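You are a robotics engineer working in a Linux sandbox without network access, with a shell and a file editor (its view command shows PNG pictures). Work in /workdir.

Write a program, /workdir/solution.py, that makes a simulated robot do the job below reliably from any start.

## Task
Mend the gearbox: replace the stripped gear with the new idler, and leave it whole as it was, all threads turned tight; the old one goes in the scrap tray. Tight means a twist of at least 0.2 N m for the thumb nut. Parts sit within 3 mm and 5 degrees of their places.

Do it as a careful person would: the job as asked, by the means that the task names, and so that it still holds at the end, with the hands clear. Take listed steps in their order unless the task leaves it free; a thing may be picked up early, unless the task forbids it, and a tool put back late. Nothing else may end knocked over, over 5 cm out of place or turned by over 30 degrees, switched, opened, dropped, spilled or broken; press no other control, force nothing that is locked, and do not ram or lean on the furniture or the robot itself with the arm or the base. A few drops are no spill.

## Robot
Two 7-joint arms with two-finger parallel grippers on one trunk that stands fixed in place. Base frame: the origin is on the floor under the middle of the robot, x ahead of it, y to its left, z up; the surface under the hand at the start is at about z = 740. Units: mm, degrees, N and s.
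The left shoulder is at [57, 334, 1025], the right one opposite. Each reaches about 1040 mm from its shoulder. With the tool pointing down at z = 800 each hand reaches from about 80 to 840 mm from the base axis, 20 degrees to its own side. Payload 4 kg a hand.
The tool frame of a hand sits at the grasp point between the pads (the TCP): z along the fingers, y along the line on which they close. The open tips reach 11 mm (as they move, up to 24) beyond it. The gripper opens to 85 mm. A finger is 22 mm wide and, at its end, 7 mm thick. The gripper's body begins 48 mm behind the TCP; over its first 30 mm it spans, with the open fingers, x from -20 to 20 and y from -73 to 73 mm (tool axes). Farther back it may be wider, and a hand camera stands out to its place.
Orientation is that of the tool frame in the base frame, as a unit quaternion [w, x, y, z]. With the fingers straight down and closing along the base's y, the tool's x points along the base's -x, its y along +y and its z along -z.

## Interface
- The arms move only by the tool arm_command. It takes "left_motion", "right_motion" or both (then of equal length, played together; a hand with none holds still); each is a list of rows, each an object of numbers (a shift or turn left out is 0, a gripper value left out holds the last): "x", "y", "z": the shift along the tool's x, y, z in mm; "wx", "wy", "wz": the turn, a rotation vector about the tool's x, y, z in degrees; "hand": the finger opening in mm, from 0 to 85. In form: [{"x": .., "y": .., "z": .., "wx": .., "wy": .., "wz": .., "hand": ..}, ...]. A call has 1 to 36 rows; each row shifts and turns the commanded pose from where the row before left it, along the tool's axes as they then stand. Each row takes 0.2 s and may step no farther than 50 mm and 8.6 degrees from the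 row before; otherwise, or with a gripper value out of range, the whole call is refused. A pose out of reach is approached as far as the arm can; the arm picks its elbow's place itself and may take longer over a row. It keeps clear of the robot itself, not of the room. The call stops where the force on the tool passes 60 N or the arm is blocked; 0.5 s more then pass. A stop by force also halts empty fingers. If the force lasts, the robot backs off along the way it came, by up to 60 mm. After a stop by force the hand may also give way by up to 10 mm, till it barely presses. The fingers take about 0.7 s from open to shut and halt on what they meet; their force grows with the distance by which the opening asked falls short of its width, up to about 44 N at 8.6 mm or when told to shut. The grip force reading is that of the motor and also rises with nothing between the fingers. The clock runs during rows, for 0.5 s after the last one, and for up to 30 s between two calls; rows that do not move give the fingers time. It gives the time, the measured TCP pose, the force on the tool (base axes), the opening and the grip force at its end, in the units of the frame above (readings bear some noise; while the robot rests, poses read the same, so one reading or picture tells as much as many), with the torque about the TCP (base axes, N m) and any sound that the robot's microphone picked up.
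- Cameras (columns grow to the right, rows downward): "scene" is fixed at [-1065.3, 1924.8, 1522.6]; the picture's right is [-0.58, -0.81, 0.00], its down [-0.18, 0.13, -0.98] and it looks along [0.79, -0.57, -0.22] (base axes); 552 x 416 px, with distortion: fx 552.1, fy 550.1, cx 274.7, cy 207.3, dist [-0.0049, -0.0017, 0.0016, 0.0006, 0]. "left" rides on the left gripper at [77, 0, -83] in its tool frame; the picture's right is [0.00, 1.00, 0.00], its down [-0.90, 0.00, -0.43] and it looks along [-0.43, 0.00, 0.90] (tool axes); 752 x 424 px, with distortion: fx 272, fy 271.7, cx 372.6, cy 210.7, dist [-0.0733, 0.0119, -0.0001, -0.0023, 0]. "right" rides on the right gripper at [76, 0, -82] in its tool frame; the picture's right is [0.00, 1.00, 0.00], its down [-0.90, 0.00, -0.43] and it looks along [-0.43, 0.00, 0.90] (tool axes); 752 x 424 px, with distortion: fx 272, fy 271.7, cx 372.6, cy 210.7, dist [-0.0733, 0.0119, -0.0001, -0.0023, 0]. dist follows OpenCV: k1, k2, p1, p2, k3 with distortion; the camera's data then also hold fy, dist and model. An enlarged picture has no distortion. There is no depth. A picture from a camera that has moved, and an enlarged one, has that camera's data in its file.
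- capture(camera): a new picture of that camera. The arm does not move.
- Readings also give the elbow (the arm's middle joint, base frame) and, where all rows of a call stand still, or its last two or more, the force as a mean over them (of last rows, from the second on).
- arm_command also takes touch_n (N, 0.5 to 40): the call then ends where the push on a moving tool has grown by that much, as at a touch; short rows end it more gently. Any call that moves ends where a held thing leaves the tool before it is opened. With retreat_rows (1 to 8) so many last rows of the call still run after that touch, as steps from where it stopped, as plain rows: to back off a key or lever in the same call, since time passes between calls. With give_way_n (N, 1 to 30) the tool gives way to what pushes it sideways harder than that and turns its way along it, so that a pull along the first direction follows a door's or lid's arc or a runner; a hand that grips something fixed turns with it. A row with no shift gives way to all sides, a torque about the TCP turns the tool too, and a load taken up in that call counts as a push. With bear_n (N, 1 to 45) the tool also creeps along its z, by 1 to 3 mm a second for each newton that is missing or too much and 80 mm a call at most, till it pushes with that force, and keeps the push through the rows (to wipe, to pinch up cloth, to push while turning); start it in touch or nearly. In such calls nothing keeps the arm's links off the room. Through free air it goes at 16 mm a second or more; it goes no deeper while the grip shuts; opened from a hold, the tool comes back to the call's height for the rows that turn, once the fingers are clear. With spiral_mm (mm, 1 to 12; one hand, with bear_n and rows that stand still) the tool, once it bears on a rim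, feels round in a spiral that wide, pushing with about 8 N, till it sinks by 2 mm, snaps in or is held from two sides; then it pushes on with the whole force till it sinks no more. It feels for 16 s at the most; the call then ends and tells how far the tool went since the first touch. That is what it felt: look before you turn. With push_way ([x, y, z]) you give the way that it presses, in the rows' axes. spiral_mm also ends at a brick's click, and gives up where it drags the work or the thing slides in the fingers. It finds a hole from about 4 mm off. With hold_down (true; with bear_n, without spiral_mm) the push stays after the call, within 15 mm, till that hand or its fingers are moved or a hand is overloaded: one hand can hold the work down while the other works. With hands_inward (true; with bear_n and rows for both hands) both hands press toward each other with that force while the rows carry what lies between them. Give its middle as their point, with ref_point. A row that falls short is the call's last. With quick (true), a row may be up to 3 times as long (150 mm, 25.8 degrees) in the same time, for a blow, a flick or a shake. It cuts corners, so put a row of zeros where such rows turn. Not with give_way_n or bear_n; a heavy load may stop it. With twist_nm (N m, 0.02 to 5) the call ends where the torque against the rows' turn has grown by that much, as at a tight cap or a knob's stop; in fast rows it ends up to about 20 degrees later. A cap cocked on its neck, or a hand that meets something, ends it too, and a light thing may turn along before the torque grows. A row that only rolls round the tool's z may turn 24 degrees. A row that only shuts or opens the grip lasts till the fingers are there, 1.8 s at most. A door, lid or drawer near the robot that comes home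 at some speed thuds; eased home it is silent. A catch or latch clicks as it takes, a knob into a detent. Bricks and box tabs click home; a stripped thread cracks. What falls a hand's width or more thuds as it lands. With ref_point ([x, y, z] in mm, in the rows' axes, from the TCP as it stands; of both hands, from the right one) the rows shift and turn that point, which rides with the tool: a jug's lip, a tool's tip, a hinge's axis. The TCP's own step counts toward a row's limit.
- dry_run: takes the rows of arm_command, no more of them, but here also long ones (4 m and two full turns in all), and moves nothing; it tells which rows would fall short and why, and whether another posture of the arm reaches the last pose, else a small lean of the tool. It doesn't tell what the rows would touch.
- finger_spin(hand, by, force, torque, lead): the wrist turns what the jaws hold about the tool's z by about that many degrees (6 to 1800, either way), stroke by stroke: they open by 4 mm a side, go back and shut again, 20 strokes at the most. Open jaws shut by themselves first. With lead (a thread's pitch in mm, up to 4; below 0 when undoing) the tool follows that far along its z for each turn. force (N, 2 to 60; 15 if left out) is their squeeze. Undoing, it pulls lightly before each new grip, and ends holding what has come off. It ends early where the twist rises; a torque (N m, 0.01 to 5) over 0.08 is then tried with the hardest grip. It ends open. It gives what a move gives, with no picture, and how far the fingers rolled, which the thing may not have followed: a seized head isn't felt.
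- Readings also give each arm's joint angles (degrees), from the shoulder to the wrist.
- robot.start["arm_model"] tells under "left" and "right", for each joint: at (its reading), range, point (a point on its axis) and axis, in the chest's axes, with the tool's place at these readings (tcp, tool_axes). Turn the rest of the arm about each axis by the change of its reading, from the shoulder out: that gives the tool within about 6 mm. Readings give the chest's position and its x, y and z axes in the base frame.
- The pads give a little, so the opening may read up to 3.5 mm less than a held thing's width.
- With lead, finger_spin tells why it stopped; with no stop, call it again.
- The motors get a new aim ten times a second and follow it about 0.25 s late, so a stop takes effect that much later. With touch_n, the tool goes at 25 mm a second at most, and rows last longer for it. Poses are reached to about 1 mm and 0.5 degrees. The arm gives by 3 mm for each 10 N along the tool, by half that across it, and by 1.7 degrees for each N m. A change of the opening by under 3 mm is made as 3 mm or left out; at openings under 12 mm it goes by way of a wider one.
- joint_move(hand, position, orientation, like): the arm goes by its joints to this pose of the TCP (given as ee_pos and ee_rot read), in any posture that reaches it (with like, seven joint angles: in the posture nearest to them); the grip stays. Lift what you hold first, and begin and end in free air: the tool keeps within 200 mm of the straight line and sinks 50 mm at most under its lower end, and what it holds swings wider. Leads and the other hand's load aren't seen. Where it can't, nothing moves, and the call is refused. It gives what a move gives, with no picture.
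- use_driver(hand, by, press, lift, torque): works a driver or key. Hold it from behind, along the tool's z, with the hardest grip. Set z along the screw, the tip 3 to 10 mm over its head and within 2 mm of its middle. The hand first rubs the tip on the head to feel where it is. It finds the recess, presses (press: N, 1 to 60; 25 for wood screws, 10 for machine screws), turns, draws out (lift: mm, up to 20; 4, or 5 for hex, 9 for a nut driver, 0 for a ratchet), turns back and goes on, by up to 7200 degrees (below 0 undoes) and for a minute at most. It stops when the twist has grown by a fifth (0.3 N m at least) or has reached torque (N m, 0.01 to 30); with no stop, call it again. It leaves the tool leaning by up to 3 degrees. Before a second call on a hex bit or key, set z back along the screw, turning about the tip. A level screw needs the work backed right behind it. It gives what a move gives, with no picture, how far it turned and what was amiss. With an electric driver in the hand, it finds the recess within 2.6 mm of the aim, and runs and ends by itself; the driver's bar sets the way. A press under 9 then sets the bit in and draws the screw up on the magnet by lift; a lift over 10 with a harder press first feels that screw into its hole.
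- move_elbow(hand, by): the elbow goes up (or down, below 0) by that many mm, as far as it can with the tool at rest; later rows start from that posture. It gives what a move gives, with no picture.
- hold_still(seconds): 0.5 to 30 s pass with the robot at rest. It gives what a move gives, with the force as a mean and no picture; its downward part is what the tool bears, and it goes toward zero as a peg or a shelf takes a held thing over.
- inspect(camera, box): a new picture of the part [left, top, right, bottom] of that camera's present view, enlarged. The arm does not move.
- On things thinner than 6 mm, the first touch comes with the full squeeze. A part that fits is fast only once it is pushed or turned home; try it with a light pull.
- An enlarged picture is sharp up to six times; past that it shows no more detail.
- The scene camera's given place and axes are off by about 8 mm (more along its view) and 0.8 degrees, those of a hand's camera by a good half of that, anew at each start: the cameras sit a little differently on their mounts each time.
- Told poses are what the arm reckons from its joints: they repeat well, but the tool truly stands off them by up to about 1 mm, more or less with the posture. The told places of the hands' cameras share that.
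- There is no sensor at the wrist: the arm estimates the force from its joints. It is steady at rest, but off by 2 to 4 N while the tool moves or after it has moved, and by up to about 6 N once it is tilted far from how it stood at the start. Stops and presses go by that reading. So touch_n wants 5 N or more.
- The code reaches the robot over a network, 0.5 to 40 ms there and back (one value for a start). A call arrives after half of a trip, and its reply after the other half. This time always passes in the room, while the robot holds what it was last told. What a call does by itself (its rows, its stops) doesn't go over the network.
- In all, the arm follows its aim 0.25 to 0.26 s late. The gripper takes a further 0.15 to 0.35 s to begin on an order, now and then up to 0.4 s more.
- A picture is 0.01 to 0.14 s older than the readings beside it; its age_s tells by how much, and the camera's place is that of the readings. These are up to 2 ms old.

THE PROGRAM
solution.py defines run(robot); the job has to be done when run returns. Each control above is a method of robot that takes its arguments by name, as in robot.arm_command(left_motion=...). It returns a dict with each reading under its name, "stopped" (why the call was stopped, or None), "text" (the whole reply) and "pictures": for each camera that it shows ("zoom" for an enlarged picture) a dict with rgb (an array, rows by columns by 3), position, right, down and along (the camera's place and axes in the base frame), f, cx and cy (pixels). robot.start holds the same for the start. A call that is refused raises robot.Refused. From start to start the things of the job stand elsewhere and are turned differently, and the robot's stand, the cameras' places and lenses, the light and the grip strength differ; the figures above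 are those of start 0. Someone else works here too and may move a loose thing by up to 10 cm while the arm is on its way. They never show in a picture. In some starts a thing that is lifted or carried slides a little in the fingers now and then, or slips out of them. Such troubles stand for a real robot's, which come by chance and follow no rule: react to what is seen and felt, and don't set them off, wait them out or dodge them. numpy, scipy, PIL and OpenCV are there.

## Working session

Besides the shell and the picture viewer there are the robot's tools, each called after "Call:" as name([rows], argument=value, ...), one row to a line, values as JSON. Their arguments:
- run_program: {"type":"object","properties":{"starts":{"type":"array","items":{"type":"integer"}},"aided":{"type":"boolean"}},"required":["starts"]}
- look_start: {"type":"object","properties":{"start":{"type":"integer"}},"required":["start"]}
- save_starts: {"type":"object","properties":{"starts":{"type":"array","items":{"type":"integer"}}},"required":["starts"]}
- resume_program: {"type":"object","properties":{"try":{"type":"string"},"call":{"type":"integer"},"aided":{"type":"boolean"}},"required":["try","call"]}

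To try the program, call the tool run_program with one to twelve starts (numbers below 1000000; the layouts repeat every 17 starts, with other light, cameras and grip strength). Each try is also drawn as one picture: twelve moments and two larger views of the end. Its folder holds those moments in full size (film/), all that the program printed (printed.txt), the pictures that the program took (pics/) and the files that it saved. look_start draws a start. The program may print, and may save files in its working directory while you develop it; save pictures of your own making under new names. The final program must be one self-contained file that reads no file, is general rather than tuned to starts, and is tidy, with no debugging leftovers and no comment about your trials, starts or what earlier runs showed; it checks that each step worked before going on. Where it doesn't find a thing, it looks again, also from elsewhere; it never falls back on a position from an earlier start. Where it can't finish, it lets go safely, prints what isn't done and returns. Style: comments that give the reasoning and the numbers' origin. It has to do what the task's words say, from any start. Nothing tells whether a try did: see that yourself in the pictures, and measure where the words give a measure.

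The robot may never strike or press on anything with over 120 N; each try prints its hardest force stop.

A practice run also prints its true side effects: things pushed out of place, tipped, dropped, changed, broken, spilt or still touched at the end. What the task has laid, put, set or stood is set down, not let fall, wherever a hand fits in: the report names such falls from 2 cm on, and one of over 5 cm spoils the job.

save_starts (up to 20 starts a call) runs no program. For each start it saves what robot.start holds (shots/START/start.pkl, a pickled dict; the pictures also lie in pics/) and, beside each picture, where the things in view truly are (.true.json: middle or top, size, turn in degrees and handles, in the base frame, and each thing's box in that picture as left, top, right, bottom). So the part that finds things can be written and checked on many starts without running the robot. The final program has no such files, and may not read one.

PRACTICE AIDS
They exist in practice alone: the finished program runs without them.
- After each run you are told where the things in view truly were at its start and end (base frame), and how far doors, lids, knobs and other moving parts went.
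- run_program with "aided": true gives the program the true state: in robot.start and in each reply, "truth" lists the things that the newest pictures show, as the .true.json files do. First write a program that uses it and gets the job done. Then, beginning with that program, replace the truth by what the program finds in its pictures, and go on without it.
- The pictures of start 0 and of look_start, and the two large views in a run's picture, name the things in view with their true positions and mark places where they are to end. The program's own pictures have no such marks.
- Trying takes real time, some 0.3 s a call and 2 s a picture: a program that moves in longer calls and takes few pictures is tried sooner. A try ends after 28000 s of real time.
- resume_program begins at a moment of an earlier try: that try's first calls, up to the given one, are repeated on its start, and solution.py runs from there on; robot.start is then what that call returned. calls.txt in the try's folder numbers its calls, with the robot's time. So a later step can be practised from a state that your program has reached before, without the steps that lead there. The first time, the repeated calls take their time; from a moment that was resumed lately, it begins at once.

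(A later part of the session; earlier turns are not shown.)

```bash
cd /workdir && cat src/30_hand* src/40_map*
```

```text
# ---------------------------------------------------------------------------- the hands
SHOULDER = np.array([57.0, 334.0, 1025.0])      # the left one, as the task gives it
UPPER_ARM, FOREARM, WRIST_BACK = 424.0, 314.0, 309.0    # the last up to the TCP; by the arm model
STRETCH_EASY, STRETCH_MOST = 695.0, 727.0       # shoulder to wrist; the straight arm spans 734
ROLL_RANGE = 300.0              # of the last joint's 360, with room for the elbow's swing
TIP = 24.0                      # the fingertips stand this far beyond the TCP when gripping
DOWN = np.diag([-1.0, 1.0, -1.0])
ROW_TURN, ROW_ROLL = 8.4, 24.0  # the limits of a row, the first with a margin for rounding
EMPTY = 6.0                     # fingers that shut further hold none of the parts
USUAL_POSTURE = [-20, 25, -50, 85, 18, 82, 145]     # joint angles with room to reach all over the bench
TOUCH = 7.0                     # clear of the 2 to 4 N by which the moving arm's estimate is off
NUDGE = 16.0                    # lets a chamfer push the arm aside by 1.5 mm, at 7 N a mm

# Corners of the fingers, gripper, camera and wrist in the tool frame, for keeping clear.
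HAND_OUTLINE = np.array(
    [(sx * x, sy * y, z) for x, y, z in ((11, 28, TIP), (11, 50, -15), (20, 73, -48), (20, 35, -48))
     for sx in (-1, 1) for sy in (-1, 1)]
    + [(x, y, z) for x, z in ((60, -70), (100, -75), (100, -115), (72, -150)) for y in (-21, 21)]
    + [(50 * np.cos(a), 50 * np.sin(a), z) for a in np.arange(0, 6.28, 0.79) for z in (-130, -220, -320)], float)


def tip_reach(opening):
    """How far the fingertips stand beyond the TCP. They swing on 57 mm links: 11 open, 24 shut."""
    return np.sqrt(57.0 ** 2 - ((opening - 11.0) / 2) ** 2) - 33.0


def finger_outline(opening):
    """Points on both fingers in the tool frame; they thicken from 7 mm at their ends."""
    return np.array([(x, side * (opening / 2 + share * thick), tip_reach(opening) - back)
                     for thick, back in ((7, 0), (9, 12), (16, 22), (25, 40))
                     for share in (0, 1) for side in (-1, 1) for x in (-11, 0, 11)])


class Pose(namedtuple("Pose", "place yaw tilt")):
    """A tool pose: fingers down, then tilted (a rotation vector), then turned about the vertical.
    At yaw 0 the camera is on the robot's side of the fingers. Yaw is not wrapped, because it
    stands for the last joint's angle."""

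    @property
    def axes(self):
        return turn(self.yaw * UP) @ turn(self.tilt) @ DOWN

    def raised(self, by):
        return self._replace(place=self.place + by * UP)

    def at_least(self, z):
        return self if self.place[2] >= z else self._replace(place=at_height(self.place, z))

    def toward(self, other, share):
        return Pose(*(a + share * (b - a) for a, b in zip(self, other)))

    def rows_to(self, other, step):
        """How many rows it takes to get there, at step mm a row."""
        swept = abs(other.yaw - self.yaw) + np.linalg.norm(other.tilt - self.tilt)
        return int(np.ceil(max(np.linalg.norm(other.place - self.place) / step, swept / ROW_TURN, 1)))

    def to_world(self, points):
        return self.place + points @ self.axes.T


def lean_tilt(lean):
    """A lean about the line on which the fingers close; above 0 it dips the camera."""
    return np.array([0.0, -lean, 0.0])


def tilt_onto(start, end):
    """The least rotation (as a vector) that takes one unit vector onto another."""
    axis = np.cross(start, end)
    size = np.linalg.norm(axis)
    return axis * np.degrees(np.arctan2(size, start @ end)) / max(size, 1e-9)


class Grip(namedtuple("Grip", "face tilt twist")):
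    """How a part sits in the hand: the middle of its top face in the tool frame, the tool's
    tilt at which it is upright, and its bearing less the tool's yaw."""

    def pose(self, face, yaw):
        """The tool pose that has the part upright with its top face at that place."""
        pose = Pose(np.zeros(3), yaw, self.tilt)
        return pose._replace(place=face - pose.to_world(self.face))


def planned_grip(kind, lean):
    """A round part stands upright between pads that lean about their closing line. Its axis
    crosses them 5 mm from their ends, nearer to the low corner the more they lean."""
    pad = np.array([0.15 * lean, 0.0, TIP - 5.0])
    angle = np.radians(abs(lean))
    low_corner = 5.0 * np.cos(angle) + (11.0 - abs(pad[0])) * np.sin(angle)
    up = Pose(pad, 0.0, lean_tilt(lean)).axes.T @ UP
    return Grip(pad + (kind.depth - low_corner) * up, lean_tilt(lean), 0.0)


class Hand:
    """One arm with its gripper and camera. Every move is reckoned from the measured pose."""

    def __init__(self, robot, readings, name):
        self.robot, self.readings, self.name = robot, readings, name
        self.side = 1.0 if name == "left" else -1.0
        self.shoulder = SHOULDER * [1, self.side, 1]
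        self.eye = Eye()
        self.first_view = View(robot.start["pictures"][name], self.eye)
        self.first_pose = self.pose
        self.box = None             # the gearbox as this arm measures it
        self.part = None            # what it holds, and how
        self.grip = None

    @property
    def pose(self):
        w, x, y, z = self.readings[self.name + "_ee_rot"]
        return self.pose_with(np.array(self.readings[self.name + "_ee_pos"], float),
                              Rotation.from_quat([x, y, z, w]).as_matrix())

    def pose_with(self, place, axes):
        """The pose with these tool axes, its yaw as near as can be to the middle of the wrist's range."""
        swing = tilt_onto(UP, -axes[:, 2])
        middle = self.yaw_at(place, ROLL_RANGE / 2)
        yaw = middle + wrap(bearing(-(turn(-swing) @ axes)[:, 0]) - middle)
        return Pose(place, yaw, turn(-yaw * UP) @ swing)

    @property
    def opening(self):
        return float(self.readings[self.name + "_grip_width"])

    @property
    def bench(self):
        """The bench top's height as this arm measures it."""
        return self.box.middle[2]

    def load(self):
        """Points on the held part, in the tool frame."""
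        return self.grip.face + np.vstack(self.part.kind.shapes()) @ Pose(None, -self.grip.twist, self.grip.tilt).axes

    def yaw_at(self, place, roll):
        """The yaw at which the last joint has used this much of its range."""
        return bearing(place - self.shoulder) + self.side * roll

    def yaws(self, place, period=15.0, offset=0.0):
        """All yaws of the form offset + k * period that the wrist can take at that place."""
        low, high = sorted(self.yaw_at(place, roll) for roll in (0.0, ROLL_RANGE))
        return np.arange(low + (offset - low) % period, high, period)

    def arm(self, pose):
        """From the shoulder to the wrist."""
        return pose.to_world(np.array([0.0, 0.0, -WRIST_BACK])) - self.shoulder

    def stretch(self, pose):
        return float(np.linalg.norm(self.arm(pose)))

    def wrist_bend(self, pose):
        """The least angle between tool and forearm, wherever the arm puts its elbow. Near 0 the
        wrist may flip over, and at 117 it is at its stop."""
        arm, stretch = self.arm(pose), self.stretch(pose)
        forearm = (stretch ** 2 + FOREARM ** 2 - UPPER_ARM ** 2) / (2 * stretch * FOREARM)
        return float(np.degrees(np.arccos(arm @ pose.axes[:, 2] / stretch) - np.arccos(np.clip(forearm, -1, 1))))

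    def crowds_trunk(self, pose):
        """The wrist would be hard by the chest, or under the other arm."""
        wrist = self.shoulder + self.arm(pose)
        return wrist[0] < 180 or gap(wrist, self.shoulder * [1, -1, 1]) < 280

    def forearm_outline(self, pose):
        """Points that the forearm stays above, with the elbow swung to either side."""
        arm = self.arm(pose)
        return np.array([self.shoulder + share * arm + side * heading(bearing(arm) + 90)
                         for share in (0.5, 0.7, 0.9) for side in (-90, 0, 90)])

    def drawn_in(self, pose, limit):
        """The pose, shifted toward the shoulder till the arm's stretch is within the limit."""
        arm = self.arm(pose)
        excess = np.hypot(*arm[:2]) - np.sqrt(max(limit ** 2 - arm[2] ** 2, 0.0))
        return pose._replace(place=pose.place - max(excess, 0.0) * heading(bearing(arm)))

    def send(self, rows, **options):
        """Play rows, 36 to a call; gives the reason if they were cut short."""
        for first in range(0, len(rows), 36):
            reply = self.robot.arm_command(**{self.name + "_motion": rows[first:first + 36]}, **options)
            self.readings.update(reply)
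            if self.part is not None and self.opening < EMPTY:
                self.lose_part()
            if reply["stopped"]:
                return reply["stopped"]
        return None

    def lose_part(self):
        part, self.part = self.part, None
        part.face, part.astray, part.holds = at_height(self.pose.place, self.bench + part.kind.height), True, []
        raise Slip(f"the {part.kind.name} slipped out of the fingers")

    def rows_through(self, legs):
        """Rows that go straight from pose to pose; a leg is a pose and the mm for each row."""
        rows, last = [], self.pose
        for goal, step in legs:
            count = last.rows_to(goal, step)
            stops = [last.toward(goal, k / count) for k in range(count + 1)]
            for a, b in zip(stops, stops[1:]):
                spin = Rotation.from_matrix(a.axes.T @ b.axes).as_rotvec(degrees=True)
                values = np.r_[a.axes.T @ (b.place - a.place), spin]
                rows.append(dict(zip(("x", "y", "z", "wx", "wy", "wz"), map(float, values))))
            last = goal
        return rows

    def move(self, poses, step, opening=None):
        """Through the poses by step mm a row; a still row at the end lets the arm catch up."""
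        rows = self.rows_through([(pose, step) for pose in poses]) + [{}]
        if opening is not None:
            rows[0]["hand"] = opening
        return self.send(rows)

    def feel(self, pose, force=TOUCH):
        """Down toward the pose till the first touch, the last 14 mm at 10 mm a second.
        Tells whether there was a touch."""
        legs = [(pose.raised(14), 4.0)] if self.pose.place[2] > pose.place[2] + 18 else []
        return self.send(self.rows_through(legs + [(pose, 2.0)]), touch_n=force) is not None

    def is_contorted(self):
        """With the shoulder or the wrist bent the other way, the arm soon runs into a joint's stop."""
        joints = self.readings[self.name + "_joint angles"]
        return joints[1] < 0 or joints[5] < 0 or abs(joints[4]) > 120

    def take_usual_posture(self):
        """By the joints. The tool may stray and sink 50 mm, so this is done above the leaflets."""
        high = self.drawn_in(Pose(at_height(self.pose.place, 1110.0), 0.0, np.zeros(3)), STRETCH_EASY - 40).place
        self.move([self.pose.raised(60), self.pose._replace(place=high)], 30.0)
        self.readings.update(self.robot.joint_move(hand=self.name, position=high.tolist(), orientation=[0, 0, 1, 0],
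                                                   like=USUAL_POSTURE))

    def set_opening(self, width):
        return self.send([{"hand": float(width)}])

    def look(self):
        return View(self.robot.capture(camera=self.name)["pictures"][self.name], self.eye)

    def zoom(self, point, radius):
        """An enlarged picture that shows at least this radius around the point."""
        as_at_first = self.first_pose.to_world((point - self.pose.place) @ self.pose.axes)
        size = self.first_view.size
        half = np.clip(radius / self.first_view.pixel_size(as_at_first), size[1] / 12, size[1] / 2 - 1)
        half = half * size / size[1]
        middle = np.clip(self.first_view.project(as_at_first), half, size - half)
        box = [int(value) for value in np.r_[middle - half, middle + half]]
        return View(self.robot.inspect(camera=self.name, box=box)["pictures"]["zoom"], self.eye)


def roll_rows(angle, lead=0.0):
    """Rows that turn the tool counterclockwise, seen from above, and rise by lead for each turn."""
    count = int(np.ceil(abs(angle) / ROW_ROLL))
    return [{"wz": -angle / count, "z": -lead * angle / count / 360}] * count


# ---------------------------------------------------------------------------- the bench
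class Footprint(namedtuple("Footprint", "middle yaw half height")):
    """A box that stands on the bench."""

    def beyond(self, points):
        """How far points lie outside its outline; below 0 inside."""
        along, across = (np.abs((points - self.middle) @ heading(self.yaw + by)) for by in (0, 90))
        return np.maximum(along - self.half[0], across - self.half[1])

    def distance(self, points):
        """From the nearest of the points; below 0 if one is inside."""
        return float(np.maximum(self.beyond(points), points[:, 2] - BENCH_Z - self.height).min())

    def walls(self, thickness=8.0):
        """The four walls that it has if it is hollow."""
        return [Footprint(self.middle + (self.half[k % 2] - thickness / 2) * heading(self.yaw + 90 * k),
                          self.yaw + 90 * k, (thickness / 2, self.half[1 - k % 2]), self.height) for k in range(4)]


class BenchMap:
    """How high things stand on the bench, on the safe side: whatever no picture has shown
    to be bare bench counts as occupied."""

    CELL = 4.0
    CORNER = np.array([60.0, -800.0])
    LEVEL = 10.0
    UNKNOWN_HEIGHT = 85.0       # the tallest tools on such a bench
    LOOSE_HEIGHT = 25.0         # any part may be moved anywhere, so carry over at least this
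    LEAFLET_HEIGHT = 270.0
    LEAFLET_SLOPE = 4.0         # twice as steep as they lean back

    def __init__(self):
        self.x, self.y = np.mgrid[self.CORNER[0]:1150:self.CELL, self.CORNER[1]:800:self.CELL]
        self.points = np.stack([self.x, self.y, np.full_like(self.x, BENCH_Z)], -1)
        self.things = {}        # footprints of what has been recognised or put down
        self.survey([], {})

    def disc(self, radius):
        return cv2.getStructuringElement(cv2.MORPH_ELLIPSE, (2 * int(round(radius / self.CELL)) + 1,) * 2)

    def covered(self, print_, margin=0.0):
        return print_.beyond(self.points) < margin

    def survey(self, views, things):
        bare, white = np.zeros(self.x.shape, bool), np.zeros(self.x.shape, bool)
        for view in views:
            bare |= view.sample(view.colours()["bench"].astype(np.float32), self.points) > 0.9
            white |= view.sample(view.colours()["white"].astype(np.float32), self.points) > 0.5
        # Stray greenish specks are not bench; what lies outside the bench's outline is floor.
        bare = cv2.morphologyEx(bare.astype(np.uint8), cv2.MORPH_OPEN, self.disc(4)) > 0
        broad = cv2.morphologyEx(bare.astype(np.uint8), cv2.MORPH_OPEN, self.disc(24))
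        self.top = np.zeros(bare.shape, np.uint8)
        if broad.any():
            cv2.fillConvexPoly(self.top, cv2.convexHull(cv2.findNonZero(broad)), 1)
        self.bare = bare & (self.top > 0)
        # A known thing hides some bench behind it, which needn't count as a tall unknown.
        known = np.zeros(bare.shape, bool)
        for print_ in things.values():
            known |= self.covered(print_, 25.0)
        hidden = ~bare & ~known
        paper = cv2.morphologyEx((white & hidden & (self.top > 0)).astype(np.uint8), cv2.MORPH_CLOSE, self.disc(30)) & hidden
        paper = cv2.dilate(cv2.morphologyEx(paper, cv2.MORPH_OPEN, self.disc(32)), self.disc(16)) & hidden
        # A leaflet may hide a corner of the bench, and stand on it.
        self.paper = (paper > 0) | (cv2.dilate(paper, self.disc(80)) > self.top)
        unknown = hidden & (paper == 0) & (cv2.erode(self.top, self.disc(12)) > 0)
        bulky = cv2.morphologyEx(unknown.astype(np.uint8), cv2.MORPH_CLOSE, self.disc(8))
        bulky = cv2.morphologyEx(bulky, cv2.MORPH_OPEN, self.disc(8)) > 0
        self.things = dict(things)
        self.ground = np.maximum(self.leaflets(), bulky * self.UNKNOWN_HEIGHT)
        self.refresh()

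    def leaflets(self):
        """The leaflets' heights. They face the gearbox and lean away from it, but their ends and
        backs are upright, and there they get a margin of 16 mm."""
        if "gearbox" not in self.things:
            return self.paper * self.LEAFLET_HEIGHT
        forward = self.things["gearbox"].middle - self.points
        forward /= np.linalg.norm(forward, axis=-1, keepdims=True) + 1e-6
        steps = np.arange(0, 16 + self.LEAFLET_HEIGHT / self.LEAFLET_SLOPE, self.CELL)
        behind_foot = np.cumprod([self.paper[self.cells(self.points + step * forward)] for step in steps], 0).sum(0)
        height = np.clip(self.LEAFLET_SLOPE * (behind_foot * self.CELL - 16), 0, self.LEAFLET_HEIGHT)
        return cv2.dilate(height, self.disc(16))

    def note(self, name, print_):
        """Enter where a thing is now; None when it has left the bench."""
        self.things.pop(name, None)
        if print_ is not None:
            self.things[name] = print_
        self.refresh()

    def refresh(self):
        height = self.ground.copy()
        for print_ in self.things.values():
            height = np.maximum(height, self.covered(print_) * print_.height)
        self.skyline = cv2.dilate(height.astype(np.float32), self.disc(12))
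        # For each level, the distance to the nearest thing that stands higher.
        self.room = np.array([
            cv2.distanceTransform((height <= level).astype(np.uint8), cv2.DIST_L2, 5).clip(0, 100) * self.CELL
            for level in np.arange(0, self.LEAFLET_HEIGHT + 1, self.LEVEL)])

    def cells(self, points):
        index = np.round((points[..., :2] - self.CORNER) / self.CELL).astype(int)
        return tuple(np.moveaxis(np.clip(index, 0, np.array(self.x.shape) - 1), -1, 0))

    def is_low(self, place):
        """Neither a leaflet nor a known thing is at this place."""
        cell = self.cells(place)
        return not self.paper[cell] and not any(self.covered(p)[cell] for p in self.things.values())

    def clearance(self, points):
        """The least sideways distance from these points to anything as high as they are."""
        levels = np.clip((points[:, 2] - BENCH_Z) // self.LEVEL, 0, len(self.room) - 1).astype(int)
        return float(self.room[(levels,) + self.cells(points)].min())

    def height_at(self, points, floor=LOOSE_HEIGHT):
        return BENCH_Z + np.maximum(self.skyline[self.cells(points)], floor)

    def lift_needed(self, points, floor=LOOSE_HEIGHT):
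        """How far these points must rise to pass 10 mm over everything."""
        return float(np.max(self.height_at(points, floor) + 10.0 - points[:, 2]))

    def on_top(self, view):
        """The mask of the view's pixels that look at the bench rather than past it."""
        pixels = np.dstack(np.meshgrid(*(np.arange(2.0, size, 4) for size in view.size)))
        return cv2.resize(self.top[self.cells(view.on_plane(pixels, BENCH_Z))], tuple(view.size))

    def free_places(self, half, yaws, near):
        """Places (with their yaws) where a rectangle has bare bench all round, nearest first.
        Those by the bench's edge count as farther, since a part may roll."""
        to_edge = ndimage.distance_transform_edt(self.top) * self.CELL
        free, risk = self.bare & (to_edge > 16), 1.5 * np.maximum(0.0, 110.0 - to_edge[::3, ::3])
        for print_ in self.things.values():
            free &= ~self.covered(print_, 6.0)
        span = int(np.hypot(*half) / self.CELL) + 1
        dx, dy = np.mgrid[-span:span + 1, -span:span + 1] * self.CELL
        places = []
        for extra, yaw in yaws:
            c, s, _ = heading(yaw)
            shape = (np.abs(dx * c + dy * s) <= half[0]) & (np.abs(dy * c - dx * s) <= half[1])
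            fits = cv2.erode(free.astype(np.uint8), shape.astype(np.uint8))[::3, ::3] > 0
            places += [(gap(p, near) + extra + r, p, yaw) for p, r in zip(self.points[::3, ::3][fits], risk[fits])]
        places.sort(key=lambda entry: entry[0])
        return [(p, yaw) for _, p, yaw in places]
```

```bash
cd /workdir && cat src/50_work*
```

```text
# ---------------------------------------------------------------------------- handling
class Part:
    """A loose part: where its top face was last, and its bearing (a tooth's, or the cover's length).
    Once astray, it may lie anywhere and any way up; holds lists how it has been tried since."""

    def __init__(self, kind, label, face, yaw=0.0):
        self.kind, self.label, self.face, self.yaw = kind, label, face, yaw
        self.astray, self.holds = False, []

    def shapes(self):
        return Lie(self.face, turn(self.yaw * UP), 1.0).shapes(self.kind)

    def footprint(self):
        height = self.face[2] - BENCH_Z + 2
        if self.kind is COVER:
            return Footprint(self.face - SHAFT_AT * heading(self.yaw), self.yaw, COVER_HALF, height)
        return Footprint(self.face, 0.0, (self.kind.radius,) * 2, height)


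# Where a part's top face is to be. yaw: its bearing, None if any will do; leans: those the tool
# may have; roomy: the fingers are known to have room, whatever the map says.
Station = namedtuple("Station", "face yaw leans roomy")
ANY_LEAN = (0, 3, -3, 6, -6, 10, -10, 14, -14, 18, -18, 22, -22, 26, -26, 30, -30)
SMALL_LEAN = ANY_LEAN[:5]
HOVER = 42.0                    # from here the fingers pass over the gearbox and the camera sees under them
HIGH = 1060.0                   # the fingertips are above the leaflets from here on
TRIES = 5


def toward_robot(place):
    """On the robot's side of a place, a part stays in reach even if someone moves it."""
    return place - 40 * heading(bearing(place))


class Mover:
    """Moving the hands about the bench, and carrying and setting down what they hold."""

    def __init__(self, robot):
        readings = dict(robot.start)
        self.hands = [Hand(robot, readings, name) for name in ("left", "right")]
        self.views = [hand.first_view for hand in self.hands]
        self.map = BenchMap()
        self.parked = set()

    # ---- moving about
    def park(self, hand):
        """High up and out to its own side, where the other arm has room."""
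        if hand not in self.parked:
            place = np.array([420.0, 500.0 * hand.side, 1070.0])
            self.travel(hand, Pose(place, hand.yaw_at(place, 30.0), np.zeros(3)))
            self.parked.add(hand)

    def use(self, hand):
        for other in self.hands:
            if other is not hand:
                self.park(other)
        self.parked.discard(hand)

    def nearer_hand(self, place):
        return min(self.hands, key=lambda hand: gap(hand.shoulder, place) + (30 if hand in self.parked else 0))

    def outline(self, hand, pose):
        """Points on the hand and on what it holds."""
        return pose.to_world(HAND_OUTLINE if hand.part is None else np.vstack([HAND_OUTLINE, hand.load()]))

    def travel(self, hand, goal, opening=None):
        """Go to the goal, or as near above it as is safe. A part is carried slowly and no higher
        than need be; an empty hand that has far to go goes over everything."""
        if hand.part is None and hand.is_contorted():
            hand.take_usual_posture()
        start, step = hand.pose, 35.0 if hand.part is None else 18.0
        distance = gap(start.place, goal.place)
        # Round about where it has just been looking, nothing unseen can stand.
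        floor = 0.0 if distance < 70 else BenchMap.LOOSE_HEIGHT

        def lowest(pose):
            return pose.place[2] + self.map.lift_needed(self.outline(hand, pose), floor)

        ends = [pose.at_least(lowest(pose)) for pose in (start, goal)]
        ways = [pose.at_least(HIGH) for pose in ends] if hand.part is None and distance > 250 else ends
        if abs(goal.yaw - start.yaw) > 30:
            # Swung round at a steep lean, the tool would come into line with the forearm.
            ways = [pose._replace(tilt=np.zeros(3)) if np.linalg.norm(pose.tilt) > 22 else pose for pose in ways]
        stops = [ends[0], *(way for way, end in zip(ways, ends) if way is not end), ends[1]]
        # Rising, or turning with a lean, may take the wrist farther out than it is at either end.
        limit = min(max(STRETCH_EASY + 10, *map(hand.stretch, ends)), STRETCH_MOST)
        poses = ends[:1] + [hand.drawn_in(a.toward(b, share), limit) for a, b in zip(stops, stops[1:])
                            for share in np.linspace(0, 1, 3 * a.rows_to(b, 0.9 * step) + 1)[1:]]
        least = ndimage.maximum_filter1d([lowest(pose) for pose in poses], 7, mode="nearest")
        path = [pose.at_least(z) for pose, z in zip(poses[::3], least[::3])]
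        stopped = hand.move(path if path[0].place[2] > start.place[2] + 1 else path[1:], step, opening)
        if not stopped and np.linalg.norm(hand.pose.place - path[-1].place) > 4:
            stopped = hand.move(path[-1:], step)      # near full stretch the arm lags more
        off = np.linalg.norm(hand.pose.place - path[-1].place)
        dbg('travel', hand.name, path[-1].place, 'yaw %.0f' % goal.yaw, goal.tilt, 'top %.0f' % max(least), 'stretch %.0f' % hand.stretch(path[-1]), 'bend %.0f' % hand.wrist_bend(path[-1]), np.round(hand.readings[hand.name + '_joint angles'][4:]), 'off %.1f' % off, stopped or '')  #DBG
        if stopped or off > 10:
            raise Mishap(f"the {hand.name} arm didn't get where it was going ({stopped})")

    # ---- planning
    def strain(self, hand, pose, roomy=True, hover=HOVER):
        """How near a pose comes to the arm's limits and to other things; infinite if too near."""
        stretch, bend = max(hand.stretch(pose), hand.stretch(pose.raised(hover))), hand.wrist_bend(pose)
        if stretch > STRETCH_MOST or not 6 < bend < 110 or hand.crowds_trunk(pose):
            return np.inf
        points = HAND_OUTLINE[HAND_OUTLINE[:, 2] < -40] if roomy else HAND_OUTLINE
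        room = self.map.clearance(np.vstack([pose.to_world(points), hand.forearm_outline(pose)]))
        if room < 6:
            return np.inf
        return max(0.0, stretch - STRETCH_EASY) / 10 + max(0.0, 25 - bend) / 3 + max(0.0, 40 - room) / 4

    def best_pose(self, hand, grip, station, period=360.0):
        """The easiest pose at a station, and its cost. A round part allows any yaw; otherwise
        yaws a period apart do."""
        if station.yaw is None:
            yaws = hand.yaws(station.face)
        else:
            yaws = hand.yaws(station.face, period, station.yaw - grip.twist)
        # Other things being equal, the wrist turns least: from where it is, or mostly is.
        best, handy = (np.inf, None), hand.yaw_at(station.face, 20) if hand.part is None else hand.pose.yaw
        for yaw in yaws:
            pose = grip.pose(station.face, yaw)
            cost = self.strain(hand, pose, station.roomy) + abs(yaw - handy) / 250
            if cost < best[0]:
                best = (cost, pose)
        return best

    def plan(self, kind, stations, hands=None):
        """The hand and grip that serve all the stations best, with the pose at the first.
        The fingers close along the cover's length, so that it can't swing between them."""
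        best = (np.inf, None)
        for hand in hands or self.hands:
            for lean in min((station.leans for station in stations), key=len):
                extra = 0.5 * abs(lean) + (1.0 if lean else 0.0) + (0.5 if hand in self.parked else 0.0)
                for twist in (90.0, -90.0) if kind is COVER else (0.0,):
                    if extra < best[0]:
                        grip = planned_grip(kind, lean)._replace(twist=twist)
                        options = [self.best_pose(hand, grip, station) for station in stations]
                        cost = extra + sum(option[0] for option in options)
                        if cost < best[0]:
                            best = (cost, (hand, grip, options[0][1]))
        return best[1]

    def station_of(self, part):
        raised = part.face[2] > BENCH_Z + part.kind.height + 12
        return Station(part.face, part.yaw if part.kind is COVER else None, ANY_LEAN, raised)

    def free_station(self, part, hand, grip, near, suits=None, yaws=None):
        """The nearest bare place where this grip can set the part down; one that suits, if there is any.
        yaws: the bearings allowed there, each with the detour in mm that it is worth avoiding."""
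        half, offset = (part.kind.radius + 20,) * 2, 0.0
        if part.kind is COVER:
            half, offset = (COVER_HALF[0] + 10, COVER_HALF[1] + 14), SHAFT_AT
            yaws = [(abs(by), hand.box.yaw + by) for by in (0, 30, -30, 60, -60, 90, -90)]
        tried = []
        for middle, yaw in self.map.free_places(half, yaws or [(0, 0.0)], near):
            if any(yaw == other_yaw and gap(middle, other) < 20 for other, other_yaw in tried):
                continue
            tried.append((middle, yaw))
            face = at_height(middle, hand.bench + part.kind.height) + offset * heading(yaw)
            station = Station(face, yaw if yaws else None, ANY_LEAN, False)
            if (self.best_pose(hand, grip, station)[0] < (4 if len(tried) < 150 else np.inf)
                    and (suits is None or suits(station))):
                return station
            if len(tried) > 1500:
                break
        if suits is None:
            raise Failed(f"there is no free place for the {part.label}")
        return self.free_station(part, hand, grip, near, None, yaws)

    def leads_to(self, kind, goal):
        """The test whether some hand can take a part from a station on to the goal."""
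        return lambda station: self.plan(kind, [station, goal]) is not None

    # ---- looking
    def viewpoint(self, hand, focus, roll, lean=0.0, height=130.0, past=45):
        """A pose from which the camera has the focus well clear of the fingers, or None. If it can,
        the tool stands that far past the focus; the less, the more the camera sees it from the side."""
        inward = heading(bearing(hand.shoulder - focus))
        best = (np.inf, None)
        for ahead in (45, 15, -15, -40):
            for back in (0, 30, 60, 100, 150, 220):
                yaw = hand.yaw_at(focus, roll)
                place = at_height(focus, BENCH_Z + height) + ahead * heading(yaw) + back * inward
                pose = Pose(place, hand.yaw_at(place, roll), lean_tilt(lean))
                pose = pose.raised(max(0.0, self.map.lift_needed(pose.to_world(HAND_OUTLINE))))
                cost = (self.strain(hand, pose, False, 0.0) + (abs(past - ahead) + back) / 15
                        + (pose.place[2] - place[2]) / 10)
                if cost < best[0]:
                    best = (cost, pose)
        return best[1]

    def views_of(self, focus, rolls=(20, 200), height=190.0):
        """New pictures of a place, from opposite sides, by the nearer hand."""
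        hand = self.nearer_hand(focus)
        self.use(hand)
        views = []
        for roll in rolls:
            pose = self.viewpoint(hand, focus, roll, 0.0, height)
            if pose is not None:
                self.travel(hand, pose, 85.0)
                views.append(hand.look())
        return views

    def check_grip(self, hand):
        """Measure how the part sits in the fingers now, since it may have slid."""
        part, pose = hand.part, hand.pose
        guess = pose.to_world(hand.grip.face)
        view = hand.zoom(guess, 36.0 if part.kind is COVER else 30.0)
        upright = turn(pose.yaw * UP) @ turn(pose.tilt) @ turn(-hand.grip.tilt) @ UP
        face = find_face(view, part.kind.rings, guess, 9.0, 5, (0.0, -5.0, 4.0), upright)
        dbg('grip', part.label, (face.centre - guess) @ pose.axes, 'tilt %.1f' % slant(face.normal), 'q %.2f' % face.quality, 'w', hand.opening)  #DBG
        if face.quality < max(part.kind.clear, 0.45):
            return False
        if np.linalg.norm(tilt_onto(upright, face.normal)) < 3:
            # The shape tells the tilt to a degree or two only.
            face = fit_face(view, part.kind.rings, face.centre, upright, 3)
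        to_level = turn(-pose.tilt) @ turn(-pose.yaw * UP)
        tilt = tilt_onto(to_level @ face.normal, UP)
        twist = hand.grip.twist
        if part.kind is not NUT:
            if part.kind is COVER:
                yaw = cover_bearing(view, face.centre, face.normal, pose.yaw + twist)
            else:
                yaw, clearness = tooth_phase(view, face.centre, face.normal)
                dbg('   teeth in hand %.2f (expected %.2f) clear %.2f' % (yaw, wrap(pose.yaw + twist, 15), clearness))  #DBG
                yaw = yaw if clearness > 0.12 else None
            if yaw is not None:
                ex, ey = plane_axes(face.normal)
                mark = ex * np.cos(np.radians(yaw)) + ey * np.sin(np.radians(yaw))
                twist = bearing(turn(tilt) @ to_level @ mark)
        hand.grip = Grip((face.centre - pose.place) @ pose.axes, tilt, twist)
        return True

    # ---- lifting and leaving
    def lift(self, hand):
        """Slowly straight up, till the part is off any stud or shaft. None weighs over 1 N, so
        a pull of 30 N means that it is caught."""
        part, pose = hand.part, hand.pose
        foot = pose.to_world(hand.load())[:, 2].min() - hand.bench
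        pin_top = STUD_TOP if part.kind in (NUT, COVER) else SHAFT_TOP
        goal = pose.raised(max(8.0, pin_top + 5 - foot) if foot > 15 else 8.0)
        if hand.send(hand.rows_through([(goal, 4.0)]) + [{}], touch_n=30.0):
            self.release(hand)
            part.astray = True
            raise Mishap(f"the {part.label} jams")

    def release(self, hand):
        part, hand.part = hand.part, None
        pose = hand.pose
        part.face, part.yaw = pose.to_world(hand.grip.face), pose.yaw + hand.grip.twist
        hand.set_opening(min(hand.opening + 16, 85))
        hand.move([hand.pose.raised(part.kind.depth + 12)], 8.0)

    def set_down(self, hand, station):
        """Lower the part till it stands. False, and still held, if it met something else first."""
        pose = self.best_pose(hand, hand.grip, station)[1]
        if pose is None:
            return False
        self.travel(hand, pose.raised(12))
        touched = hand.feel(pose.raised(-10))
        above = hand.pose.place[2] - pose.place[2]
        dbg('set down', hand.part.label, station.face, 'above %.1f' % above, touched)  #DBG
        # A part that has slid down in the fingers meets the bench early. One that is held askew
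        # can't be measured there, so the touch has to be believed.
        if touched and above < (18 if hand.part.astray else 7):
            part = hand.part
            self.release(hand)
            part.face = at_height(part.face, station.face[2])
            return True
        hand.move([hand.pose.raised(15)], 8.0)
        return False

    def lay_aside(self, hand, near=None, suits=None, yaws=None):
        """Put what the hand holds on a bare place of the bench."""
        part = hand.part
        self.map.note(part.label, None)
        for _ in range(TRIES):
            station = self.free_station(part, hand, hand.grip, hand.pose.place if near is None else near, suits, yaws)
            if self.set_down(hand, station):
                self.map.note(part.label, part.footprint())
                return
            self.map.note(f"something at {station.face.round()}", Footprint(station.face, 0.0, (30.0, 30.0), 30.0))
            if not part.astray:
                self.check_grip(hand)
        raise Failed(f"the {part.label} couldn't be set down")

    def lay_aside_for(self, hand, goal):
        """Lay the part aside within easy reach of where it is to go later."""
        self.lay_aside(hand, toward_robot(goal.face), self.leads_to(hand.part.kind, goal))
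```

```bash
cd /workdir && cat src/55_rescue*
```

```text
# ---------------------------------------------------------------------------- fetching
# The tool's leans for setting a part down. The two at the ends are a quarter turn apart; beyond
# them the gripper or the camera comes too near the bench.
REST_LEANS = (-56, -48, -40, -30, -20, -10, 0, 10, 20, 28, 34)

# A way to hold a fallen part: the tool's axes, the index of the cylinder between the pads, the
# tool's lean when the part is set down again, and the part's slant then (None: as it comes).
Way = namedtuple("Way", "axes handle lean slant")


def ways_to_hold(kind, lie):
    """Across a cylinder, the pads hold the part square, and leaning the tool over turns it: from
    upside down onto its side, and from there upright. Where there is no room for that, a round
    part is pinched from any side, just to fetch it out."""
    widest = int(np.argmax([radius for radius, _, _ in kind.body]))
    frame = turn(bearing(lie.axis) * UP) @ turn([0.0, slant(lie.axis), 0.0])
    ends = [(0, 0)] if kind is COVER else {(0, 0), *((tip, widest) for tip in (0, 90, -90, 180))}
    for spin in range(0, 360, 15):
        for lean, (tip, handle) in product(REST_LEANS, ends):
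            axes = frame @ Pose(None, spin, lean_tilt(lean + tip)).axes
            if slant(-axes[:, 2]) < 2 - REST_LEANS[0] and abs(axes[2, 1]) < 0.6:
                yield Way(axes, handle, lean, abs(tip))
        for lean in () if kind is COVER else (0, 20, -20):
            yield Way(Pose(None, spin, lean_tilt(lean)).axes, widest, lean, None)


def place_in_pads(kind, lie, way):
    """Where the tool has to be, how wide the part is there, and how much of it the pads cover
    (in mm). The part goes as deep as it can while the fingertips clear what it rests on, both
    now and when it is set down."""
    _, top, foot = kind.body[way.handle]
    middle, axis = lie.face - lie.axis * (top + foot) / 2, lie.axis @ way.axes
    shapes = [(shape - middle) @ way.axes for shape in lie.shapes(kind)]
    body = np.vstack(shapes)
    across = (body if way.slant is None else shapes[way.handle])[:, 1]
    width = float(np.ptp(across))
    tips, end = finger_outline(width)[:12], tip_reach(width)
    limits = [(-axes[2], body) for axes in (way.axes, Pose(None, 0.0, lean_tilt(way.lean)).axes)]
    if way.handle == 0 and kind is not NUT:
        limits.append((-axis, shapes[0]))       # the disc or plate beneath the hub
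    at = np.array([0.0, -(across.max() + across.min()) / 2, end - 8.0])
    for down, points in limits:
        in_pad = down * [1, 0, 1]
        at += max(0.0, (tips @ down).max() + 1.5 - ((at + points) @ down).max()) * in_pad / (in_pad @ in_pad)
    line = at + np.outer(np.linspace(-0.5, 0.5, 21) * (foot - top), axis)
    covered = np.mean((np.abs(line[:, 0]) < 10.5) & (line[:, 2] < end - 0.5)) * (foot - top)
    return middle - way.axes @ at, width, float(covered)


def resting_grip(kind, lie, way, pose):
    """The grip as if the part were upright when the tool leans as it will for setting it down.
    The bearing of a part on its side is that of its top."""
    rest = Pose(None, 0.0, lean_tilt(way.lean))
    down, body = -rest.axes[2], (np.vstack(lie.shapes(kind)) - pose.place) @ pose.axes
    middle = (lie.face - lie.axis * kind.height / 2 - pose.place) @ pose.axes
    mark = (lie.frame[:, 0] if kind is COVER else lie.axis) @ pose.axes
    return Grip(middle + down * (((body - middle) @ down).max() - kind.height), rest.tilt, bearing(rest.axes @ mark))


class Worker(Mover):
    """Finding and taking parts, also those that have been moved or have fallen."""

    def __init__(self, robot):
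        super().__init__(robot)
        self.box = self.tray = None
        self.parts = []

    # ---- searching
    def without_others(self, part, views):
        """The views without what might be mistaken for the part; the floor is as yellow as brass."""
        pinion = [self.box.point(PINION_AT, height) + PINION_RADIUS * heading(angle)
                  for height in (GEAR_SEAT, GEAR_SEAT + GEAR_FACE) for angle in range(0, 360, 30)]
        shapes = [np.array(pinion)] + [shape for other in self.parts if other is not part and not other.astray
                                       for shape in other.shapes()[:len(other.kind.body)]]
        return [view.without(shapes, self.map.on_top(view)) for view in views]

    def guesses(self, part):
        """Places where the part may be: first around its last one, then all over the bench."""
        last, kind = part.face, part.kind
        looks = [("brass", 6), ("white", 10)] if kind is COVER else [(kind.colour, kind.radius - 1), (kind.colour, 10)]
        for focus, height, reach in ((last, 190.0, 220.0), (self.box.middle, 300.0, 600.0)):
            views = self.without_others(part, self.views_of(focus, height=height))
            x, y = np.mgrid[-reach:reach:2.5, -reach:reach:2.5]
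            area, found = last + np.dstack([x, y, 0 * x]), []
            for rank, (colour, radius) in enumerate(looks if views else []):
                for place, score in round_patches(views, colour, radius, BENCH_Z + 20.0, area):
                    cell = self.map.cells(place)
                    if self.map.top[cell] and self.map.ground[cell] < 150:
                        found.append((gap(place, last) / 500 + 0.2 * rank + self.map.paper[cell] - score, place))
            found.sort(key=lambda entry: entry[0])
            dbg('candidates', part.label, [(round(float(-s), 2), p[:2].round()) for s, p in found[:5]])  #DBG
            given = []
            for _, place in found:
                if len(given) < 3 and all(gap(place, other) > 30 for other in given):
                    given.append(place)
                    yield place

    def study(self, part, guess):
        """How the part lies near the guess, from three sides; None if it isn't there."""
        hand, kind, views = self.nearer_hand(guess), part.kind, []
        self.use(hand)
        # High enough for a cover that lies askew on the studs.
        poses = list(filter(None, (self.viewpoint(hand, guess, roll, 0.0, 115.0, -15) for roll in (20, 150, 280))))
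        if len(poses) < 2:
            return None
        for pose in sorted(poses, key=lambda pose: pose.yaw, reverse=hand.pose.yaw > hand.yaw_at(guess, 150)):
            self.travel(hand, pose, 85.0)
            views.append(hand.zoom(at_height(guess, BENCH_Z + 25), 110.0 if kind is COVER else 55.0 + kind.radius))
        self.views += views
        if kind is COVER:
            lie = find_cover(views, guess, hand.bench)
        else:
            lie = find_body(self.without_others(part, views), kind, guess, hand.bench, self.map.height_at)
        dbg_lie(self, hand, part, guess, views, lie)  #DBG
        return lie if lie.quality > 0.3 else None

    def search(self, part, guess):
        for place in chain([] if guess is None else [guess], self.guesses(part)):
            lie = self.study(part, place)
            if lie is not None:
                return lie
        raise Failed(f"the {part.label} is nowhere to be found")

    # ---- righting
    def solids(self, part):
        """Boxes for the known things round a part, finer than the map."""
        def on_box(along, half, height):
            return Footprint(self.box.point(along), self.box.yaw, half, height)

        solids = [on_box(0, BOX_HALF, BASE_HEIGHT), *on_box(0, TUB_HALF, TUB_HEIGHT).walls(),
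                  on_box(0, (65, 28), TUB_HEIGHT), on_box(SHAFT_AT - BUSH_BACK, (10, 10), SHAFT_TOP),
                  on_box(SHAFT_AT, (3, 3), SHAFT_TOP), *(on_box(along, (6, 6), STUD_TOP) for along in STUD_AT)]
        for other in self.parts:
            for shape in other.shapes() if other is not part else ():
                half = np.ptp(shape @ turn(other.yaw * UP), axis=0)[:2] / 2
                solids.append(Footprint(shape.mean(0), other.yaw, half, shape[:, 2].max() - BENCH_Z))
        return solids + (self.tray.walls() if self.tray else [])

    def best_hold(self, part, lie):
        """The way, hand, pose and opening that bring the part nearest to upright and have room."""
        def doubt(way):
            # A quarter turn that is left to do weighs more the longer it has gone on.
            quarters = (way.slant if way.slant is not None else slant(lie.axis) + 60) / 90
            failed = sum(np.trace(way.axes.T @ axes) > 2.85 for axes, missed in part.holds if missed)
            return (10 + 2 * len(part.holds)) * quarters + 12 * failed + (slant(-way.axes[:, 2]) + abs(way.lean)) / 30

        solids, best = self.solids(part), (np.inf, None)
        for cost, way in sorted(((doubt(way), way) for way in ways_to_hold(part.kind, lie)), key=lambda e: e[0]):
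            if cost > best[0]:
                break
            place, width, covered = place_in_pads(part.kind, lie, way)
            if covered < 3.5 or (place + HAND_OUTLINE[8:] @ way.axes.T)[:, 2].min() < BENCH_Z + 12:
                continue
            for play in (12.0, 5.0):
                fingers = place + np.vstack([finger_outline(width), finger_outline(width + play)]) @ way.axes.T
                room = np.array([solid.distance(fingers) for solid in solids])
                crowding = np.maximum(3 - room, 0).sum() + 25 * np.any(room < -1) + (12 - play) / 3
                for hand in self.hands:
                    pose = hand.pose_with(place, way.axes)
                    if abs(pose.yaw - hand.yaw_at(place, ROLL_RANGE / 2)) < ROLL_RANGE / 2:
                        total = (cost + crowding + 0.8 * max(0.0, 8 - covered) + self.strain(hand, pose)
                                 + (hand in self.parked))
                        if total < best[0]:
                            best = (total, (way, hand, pose, width + play))
        if best[1] is None:
            raise Failed(f"the {part.label} lies where no hand can take it")
        dbg('hold', 'cost %.1f' % best[0], best[1][1].name, 'handle', best[1][0].handle, 'to', best[1][0].slant, 'lean', best[1][0].lean, 'from yaw %.0f' % best[1][2].yaw, best[1][2].tilt, 'open %.1f' % best[1][3], 'covered %.1f' % place_in_pads(part.kind, lie, best[1][0])[2])  #DBG
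        return best[1]

    def can_be_righted(self, station):
        """Some hand has room to give a part here a quarter turn: one on its side is taken from
        beyond its top, one that is upside down from anywhere."""
        place = at_height(station.face, BENCH_Z + 30)
        period, yaw = (30.0, 0.0) if station.yaw is None else (360.0, station.yaw)
        return any(self.strain(hand, Pose(place, side, lean_tilt(lean))) < 3 for hand in self.hands
                   for lean, facing in ((REST_LEANS[-1], 180), (REST_LEANS[0], 0))
                   for side in hand.yaws(place, period, yaw + facing))

    def rescue(self, part, lie):
        """Take the fallen part and set it down in the open, nearer to upright if that can be done."""
        body = np.vstack(lie.shapes(part.kind))
        middle, half = (body.max(0) + body.min(0)) / 2, np.ptp(body, axis=0)[:2] / 2
        heap = Footprint(middle, 0.0, half, body[:, 2].max() - BENCH_Z)
        self.map.survey(self.views, {**self.map.things, part.label: heap})
        self.map.note(part.label, None)
        way, hand, pose, opening = self.best_hold(part, lie)
        part.holds.append((way.axes, True))
        self.map.note(part.label, heap)
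        self.use(hand)
        before = pose._replace(place=pose.place - 18 * pose.axes[:, 2])
        self.travel(hand, before.raised(15), opening)
        touched = hand.feel(before) or hand.feel(pose)
        arrived = np.linalg.norm(hand.pose.place - pose.place) < 3.5
        if arrived:
            hand.set_opening(0)
        dbg('rescue', part.label, 'touched', touched, hand.pose.place - pose.place, 'w', hand.opening)  #DBG
        if not arrived or hand.opening < EMPTY:
            hand.set_opening(opening)
            hand.move([before, before.raised(15)] if arrived else [hand.pose.raised(30)], 8.0)
            return
        hand.part, hand.grip = part, resting_grip(part.kind, lie, way, hand.pose)
        self.lift(hand)
        left = slant(lie.axis) if way.slant is None else way.slant
        # If it can't be turned where it lay, it has to go somewhere else.
        away = 40.0 * len(part.holds) ** 0.5 if left > slant(lie.axis) - 30 else 0.0
        yaws = [(abs(by) / 3, hand.pose.yaw + hand.grip.twist + by) for by in range(-180, 180, 45)]
        self.lay_aside(hand, middle,
                       lambda station: left < 20 or (gap(station.face, middle) >= away and self.can_be_righted(station)),
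                       yaws if 20 < left < 160 else None)
        part.astray, part.holds[-1] = way.slant != 0, (way.axes, False)

    def recover(self, part, seat=None, insist=False):
        """Find a part that is astray and see that it stands upright, on the bench or over the seat.
        With insist it is set down anew even if it seems to stand well."""
        guess = None
        while part.astray:
            if len(part.holds) > 12:
                raise Failed(f"the {part.label} couldn't be stood upright")
            lie = self.search(part, guess)
            part.face, part.yaw = lie.face, bearing(lie.frame[:, 0])
            standing = at_height(lie.face, self.hands[0].bench + part.kind.height)
            if slant(lie.axis) < 15 and seat is not None and gap(lie.face, seat) < 4 and abs(lie.face[2] - seat[2]) < 10:
                part.face, part.astray = at_height(seat, lie.face[2]), False
            elif slant(lie.axis) < 15 and abs(lie.face[2] - standing[2]) < 3 and not insist:
                part.face, part.astray = standing, False
            else:
                self.rescue(part, lie)
                guess, insist = part.face, False

    # ---- taking
    def examine(self, hand, part):
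        """Measure a part that stands near its last place, from above. False if it isn't there."""
        cover = part.kind is COVER
        view = hand.zoom(part.face, 62.0 if cover else 42.0)
        face = find_face(view, part.kind.rings, part.face, 55.0 if cover else 16.0, 3, (0.0, 5.0))
        dbg('examine', part.label, face.centre, face.centre - part.face, 'q %.2f' % face.quality)  #DBG
        if face.quality < part.kind.clear or abs(face.centre[2] - part.face[2]) > 9:
            return False
        centre = face.centre
        if abs(centre[2] - part.face[2]) < 5:
            # It stands where it should, and that height is surer than the one from its size.
            centre = view.on_plane(view.project(centre), part.face[2])
        if cover:
            yaw = cover_bearing(view, centre, UP, part.yaw)
            if yaw is None:
                return False
            part.yaw = yaw
        elif part.kind is not NUT:
            yaw, clearness = tooth_phase(view, centre)
            dbg('   teeth %.2f clear %.2f' % (yaw, clearness))  #DBG
            if clearness < 0.4:
                return False
            part.yaw = yaw
        part.face = centre
        return True

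    def approach(self, part, goal, hands):
        """Find the part and hover over it with the hand and grip that suit it and its goal.
        Gives the hand, the grip, and whether they can also serve the goal."""
        for attempt in range(4):
            self.recover(part, insist=attempt > 1)
            self.map.note(part.label, None)
            for _ in range(3):
                here, last, last_yaw = self.station_of(part), part.face, part.yaw
                direct = self.plan(part.kind, [here, goal], hands) if goal else None
                plan = direct or self.plan(part.kind, [here])
                if plan is None:
                    break
                hand, grip, pose = plan
                self.use(hand)
                self.travel(hand, pose.raised(HOVER), 60.0)
                if not self.examine(hand, part):
                    break
                if gap(part.face, last) < 8 and (part.kind is not COVER or abs(wrap(part.yaw - last_yaw)) < 8):
                    return hand, grip, direct is not None
            part.astray = True
        raise Failed(f"the {part.label} can't be got at")

    def close_on(self, hand, part, grip, yaw):
        """From above it, put the fingers round the part and shut them."""
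        pose = grip.pose(part.face, yaw)
        stopped = hand.move([pose.raised(part.kind.depth + 14)], 15.0, part.kind.width + 14)
        touched = stopped or hand.feel(pose)
        if not touched or hand.pose.place[2] < pose.place[2] + 2:
            hand.set_opening(0)
            dbg('close', part.label, hand.pose.place - pose.place, 'w', hand.opening, 'force', hand.readings[hand.name + '_grasp_force'], touched)  #DBG
            # The pads give, so the opening may read up to 3.5 mm less than the width.
            if -3.5 < hand.opening - part.kind.width < 1.5:
                return
            hand.set_opening(part.kind.width + 20)
        hand.move([hand.pose.raised(HOVER)], 10.0)
        raise Mishap(f"the fingers missed the {part.label}")

    def take(self, part, goal=None, hands=None):
        """Pick the part up with a hand that can bring it to the goal. If no one grip can, the
        part is first set down nearer."""
        for _ in range(3):
            hand, grip, direct = self.approach(part, goal, hands)
            yaw = hand.pose.yaw
            if part.kind is COVER:
                yaw += wrap(part.yaw - grip.twist - yaw)
            self.close_on(hand, part, grip, yaw)
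            hand.part, hand.grip, part.holds = part, grip._replace(twist=wrap(part.yaw - hand.pose.yaw)), []
            self.lift(hand)
            if direct or goal is None:
                return hand
            self.lay_aside_for(hand, goal)
        raise Failed(f"the {part.label} can't be brought within reach of its place")
```

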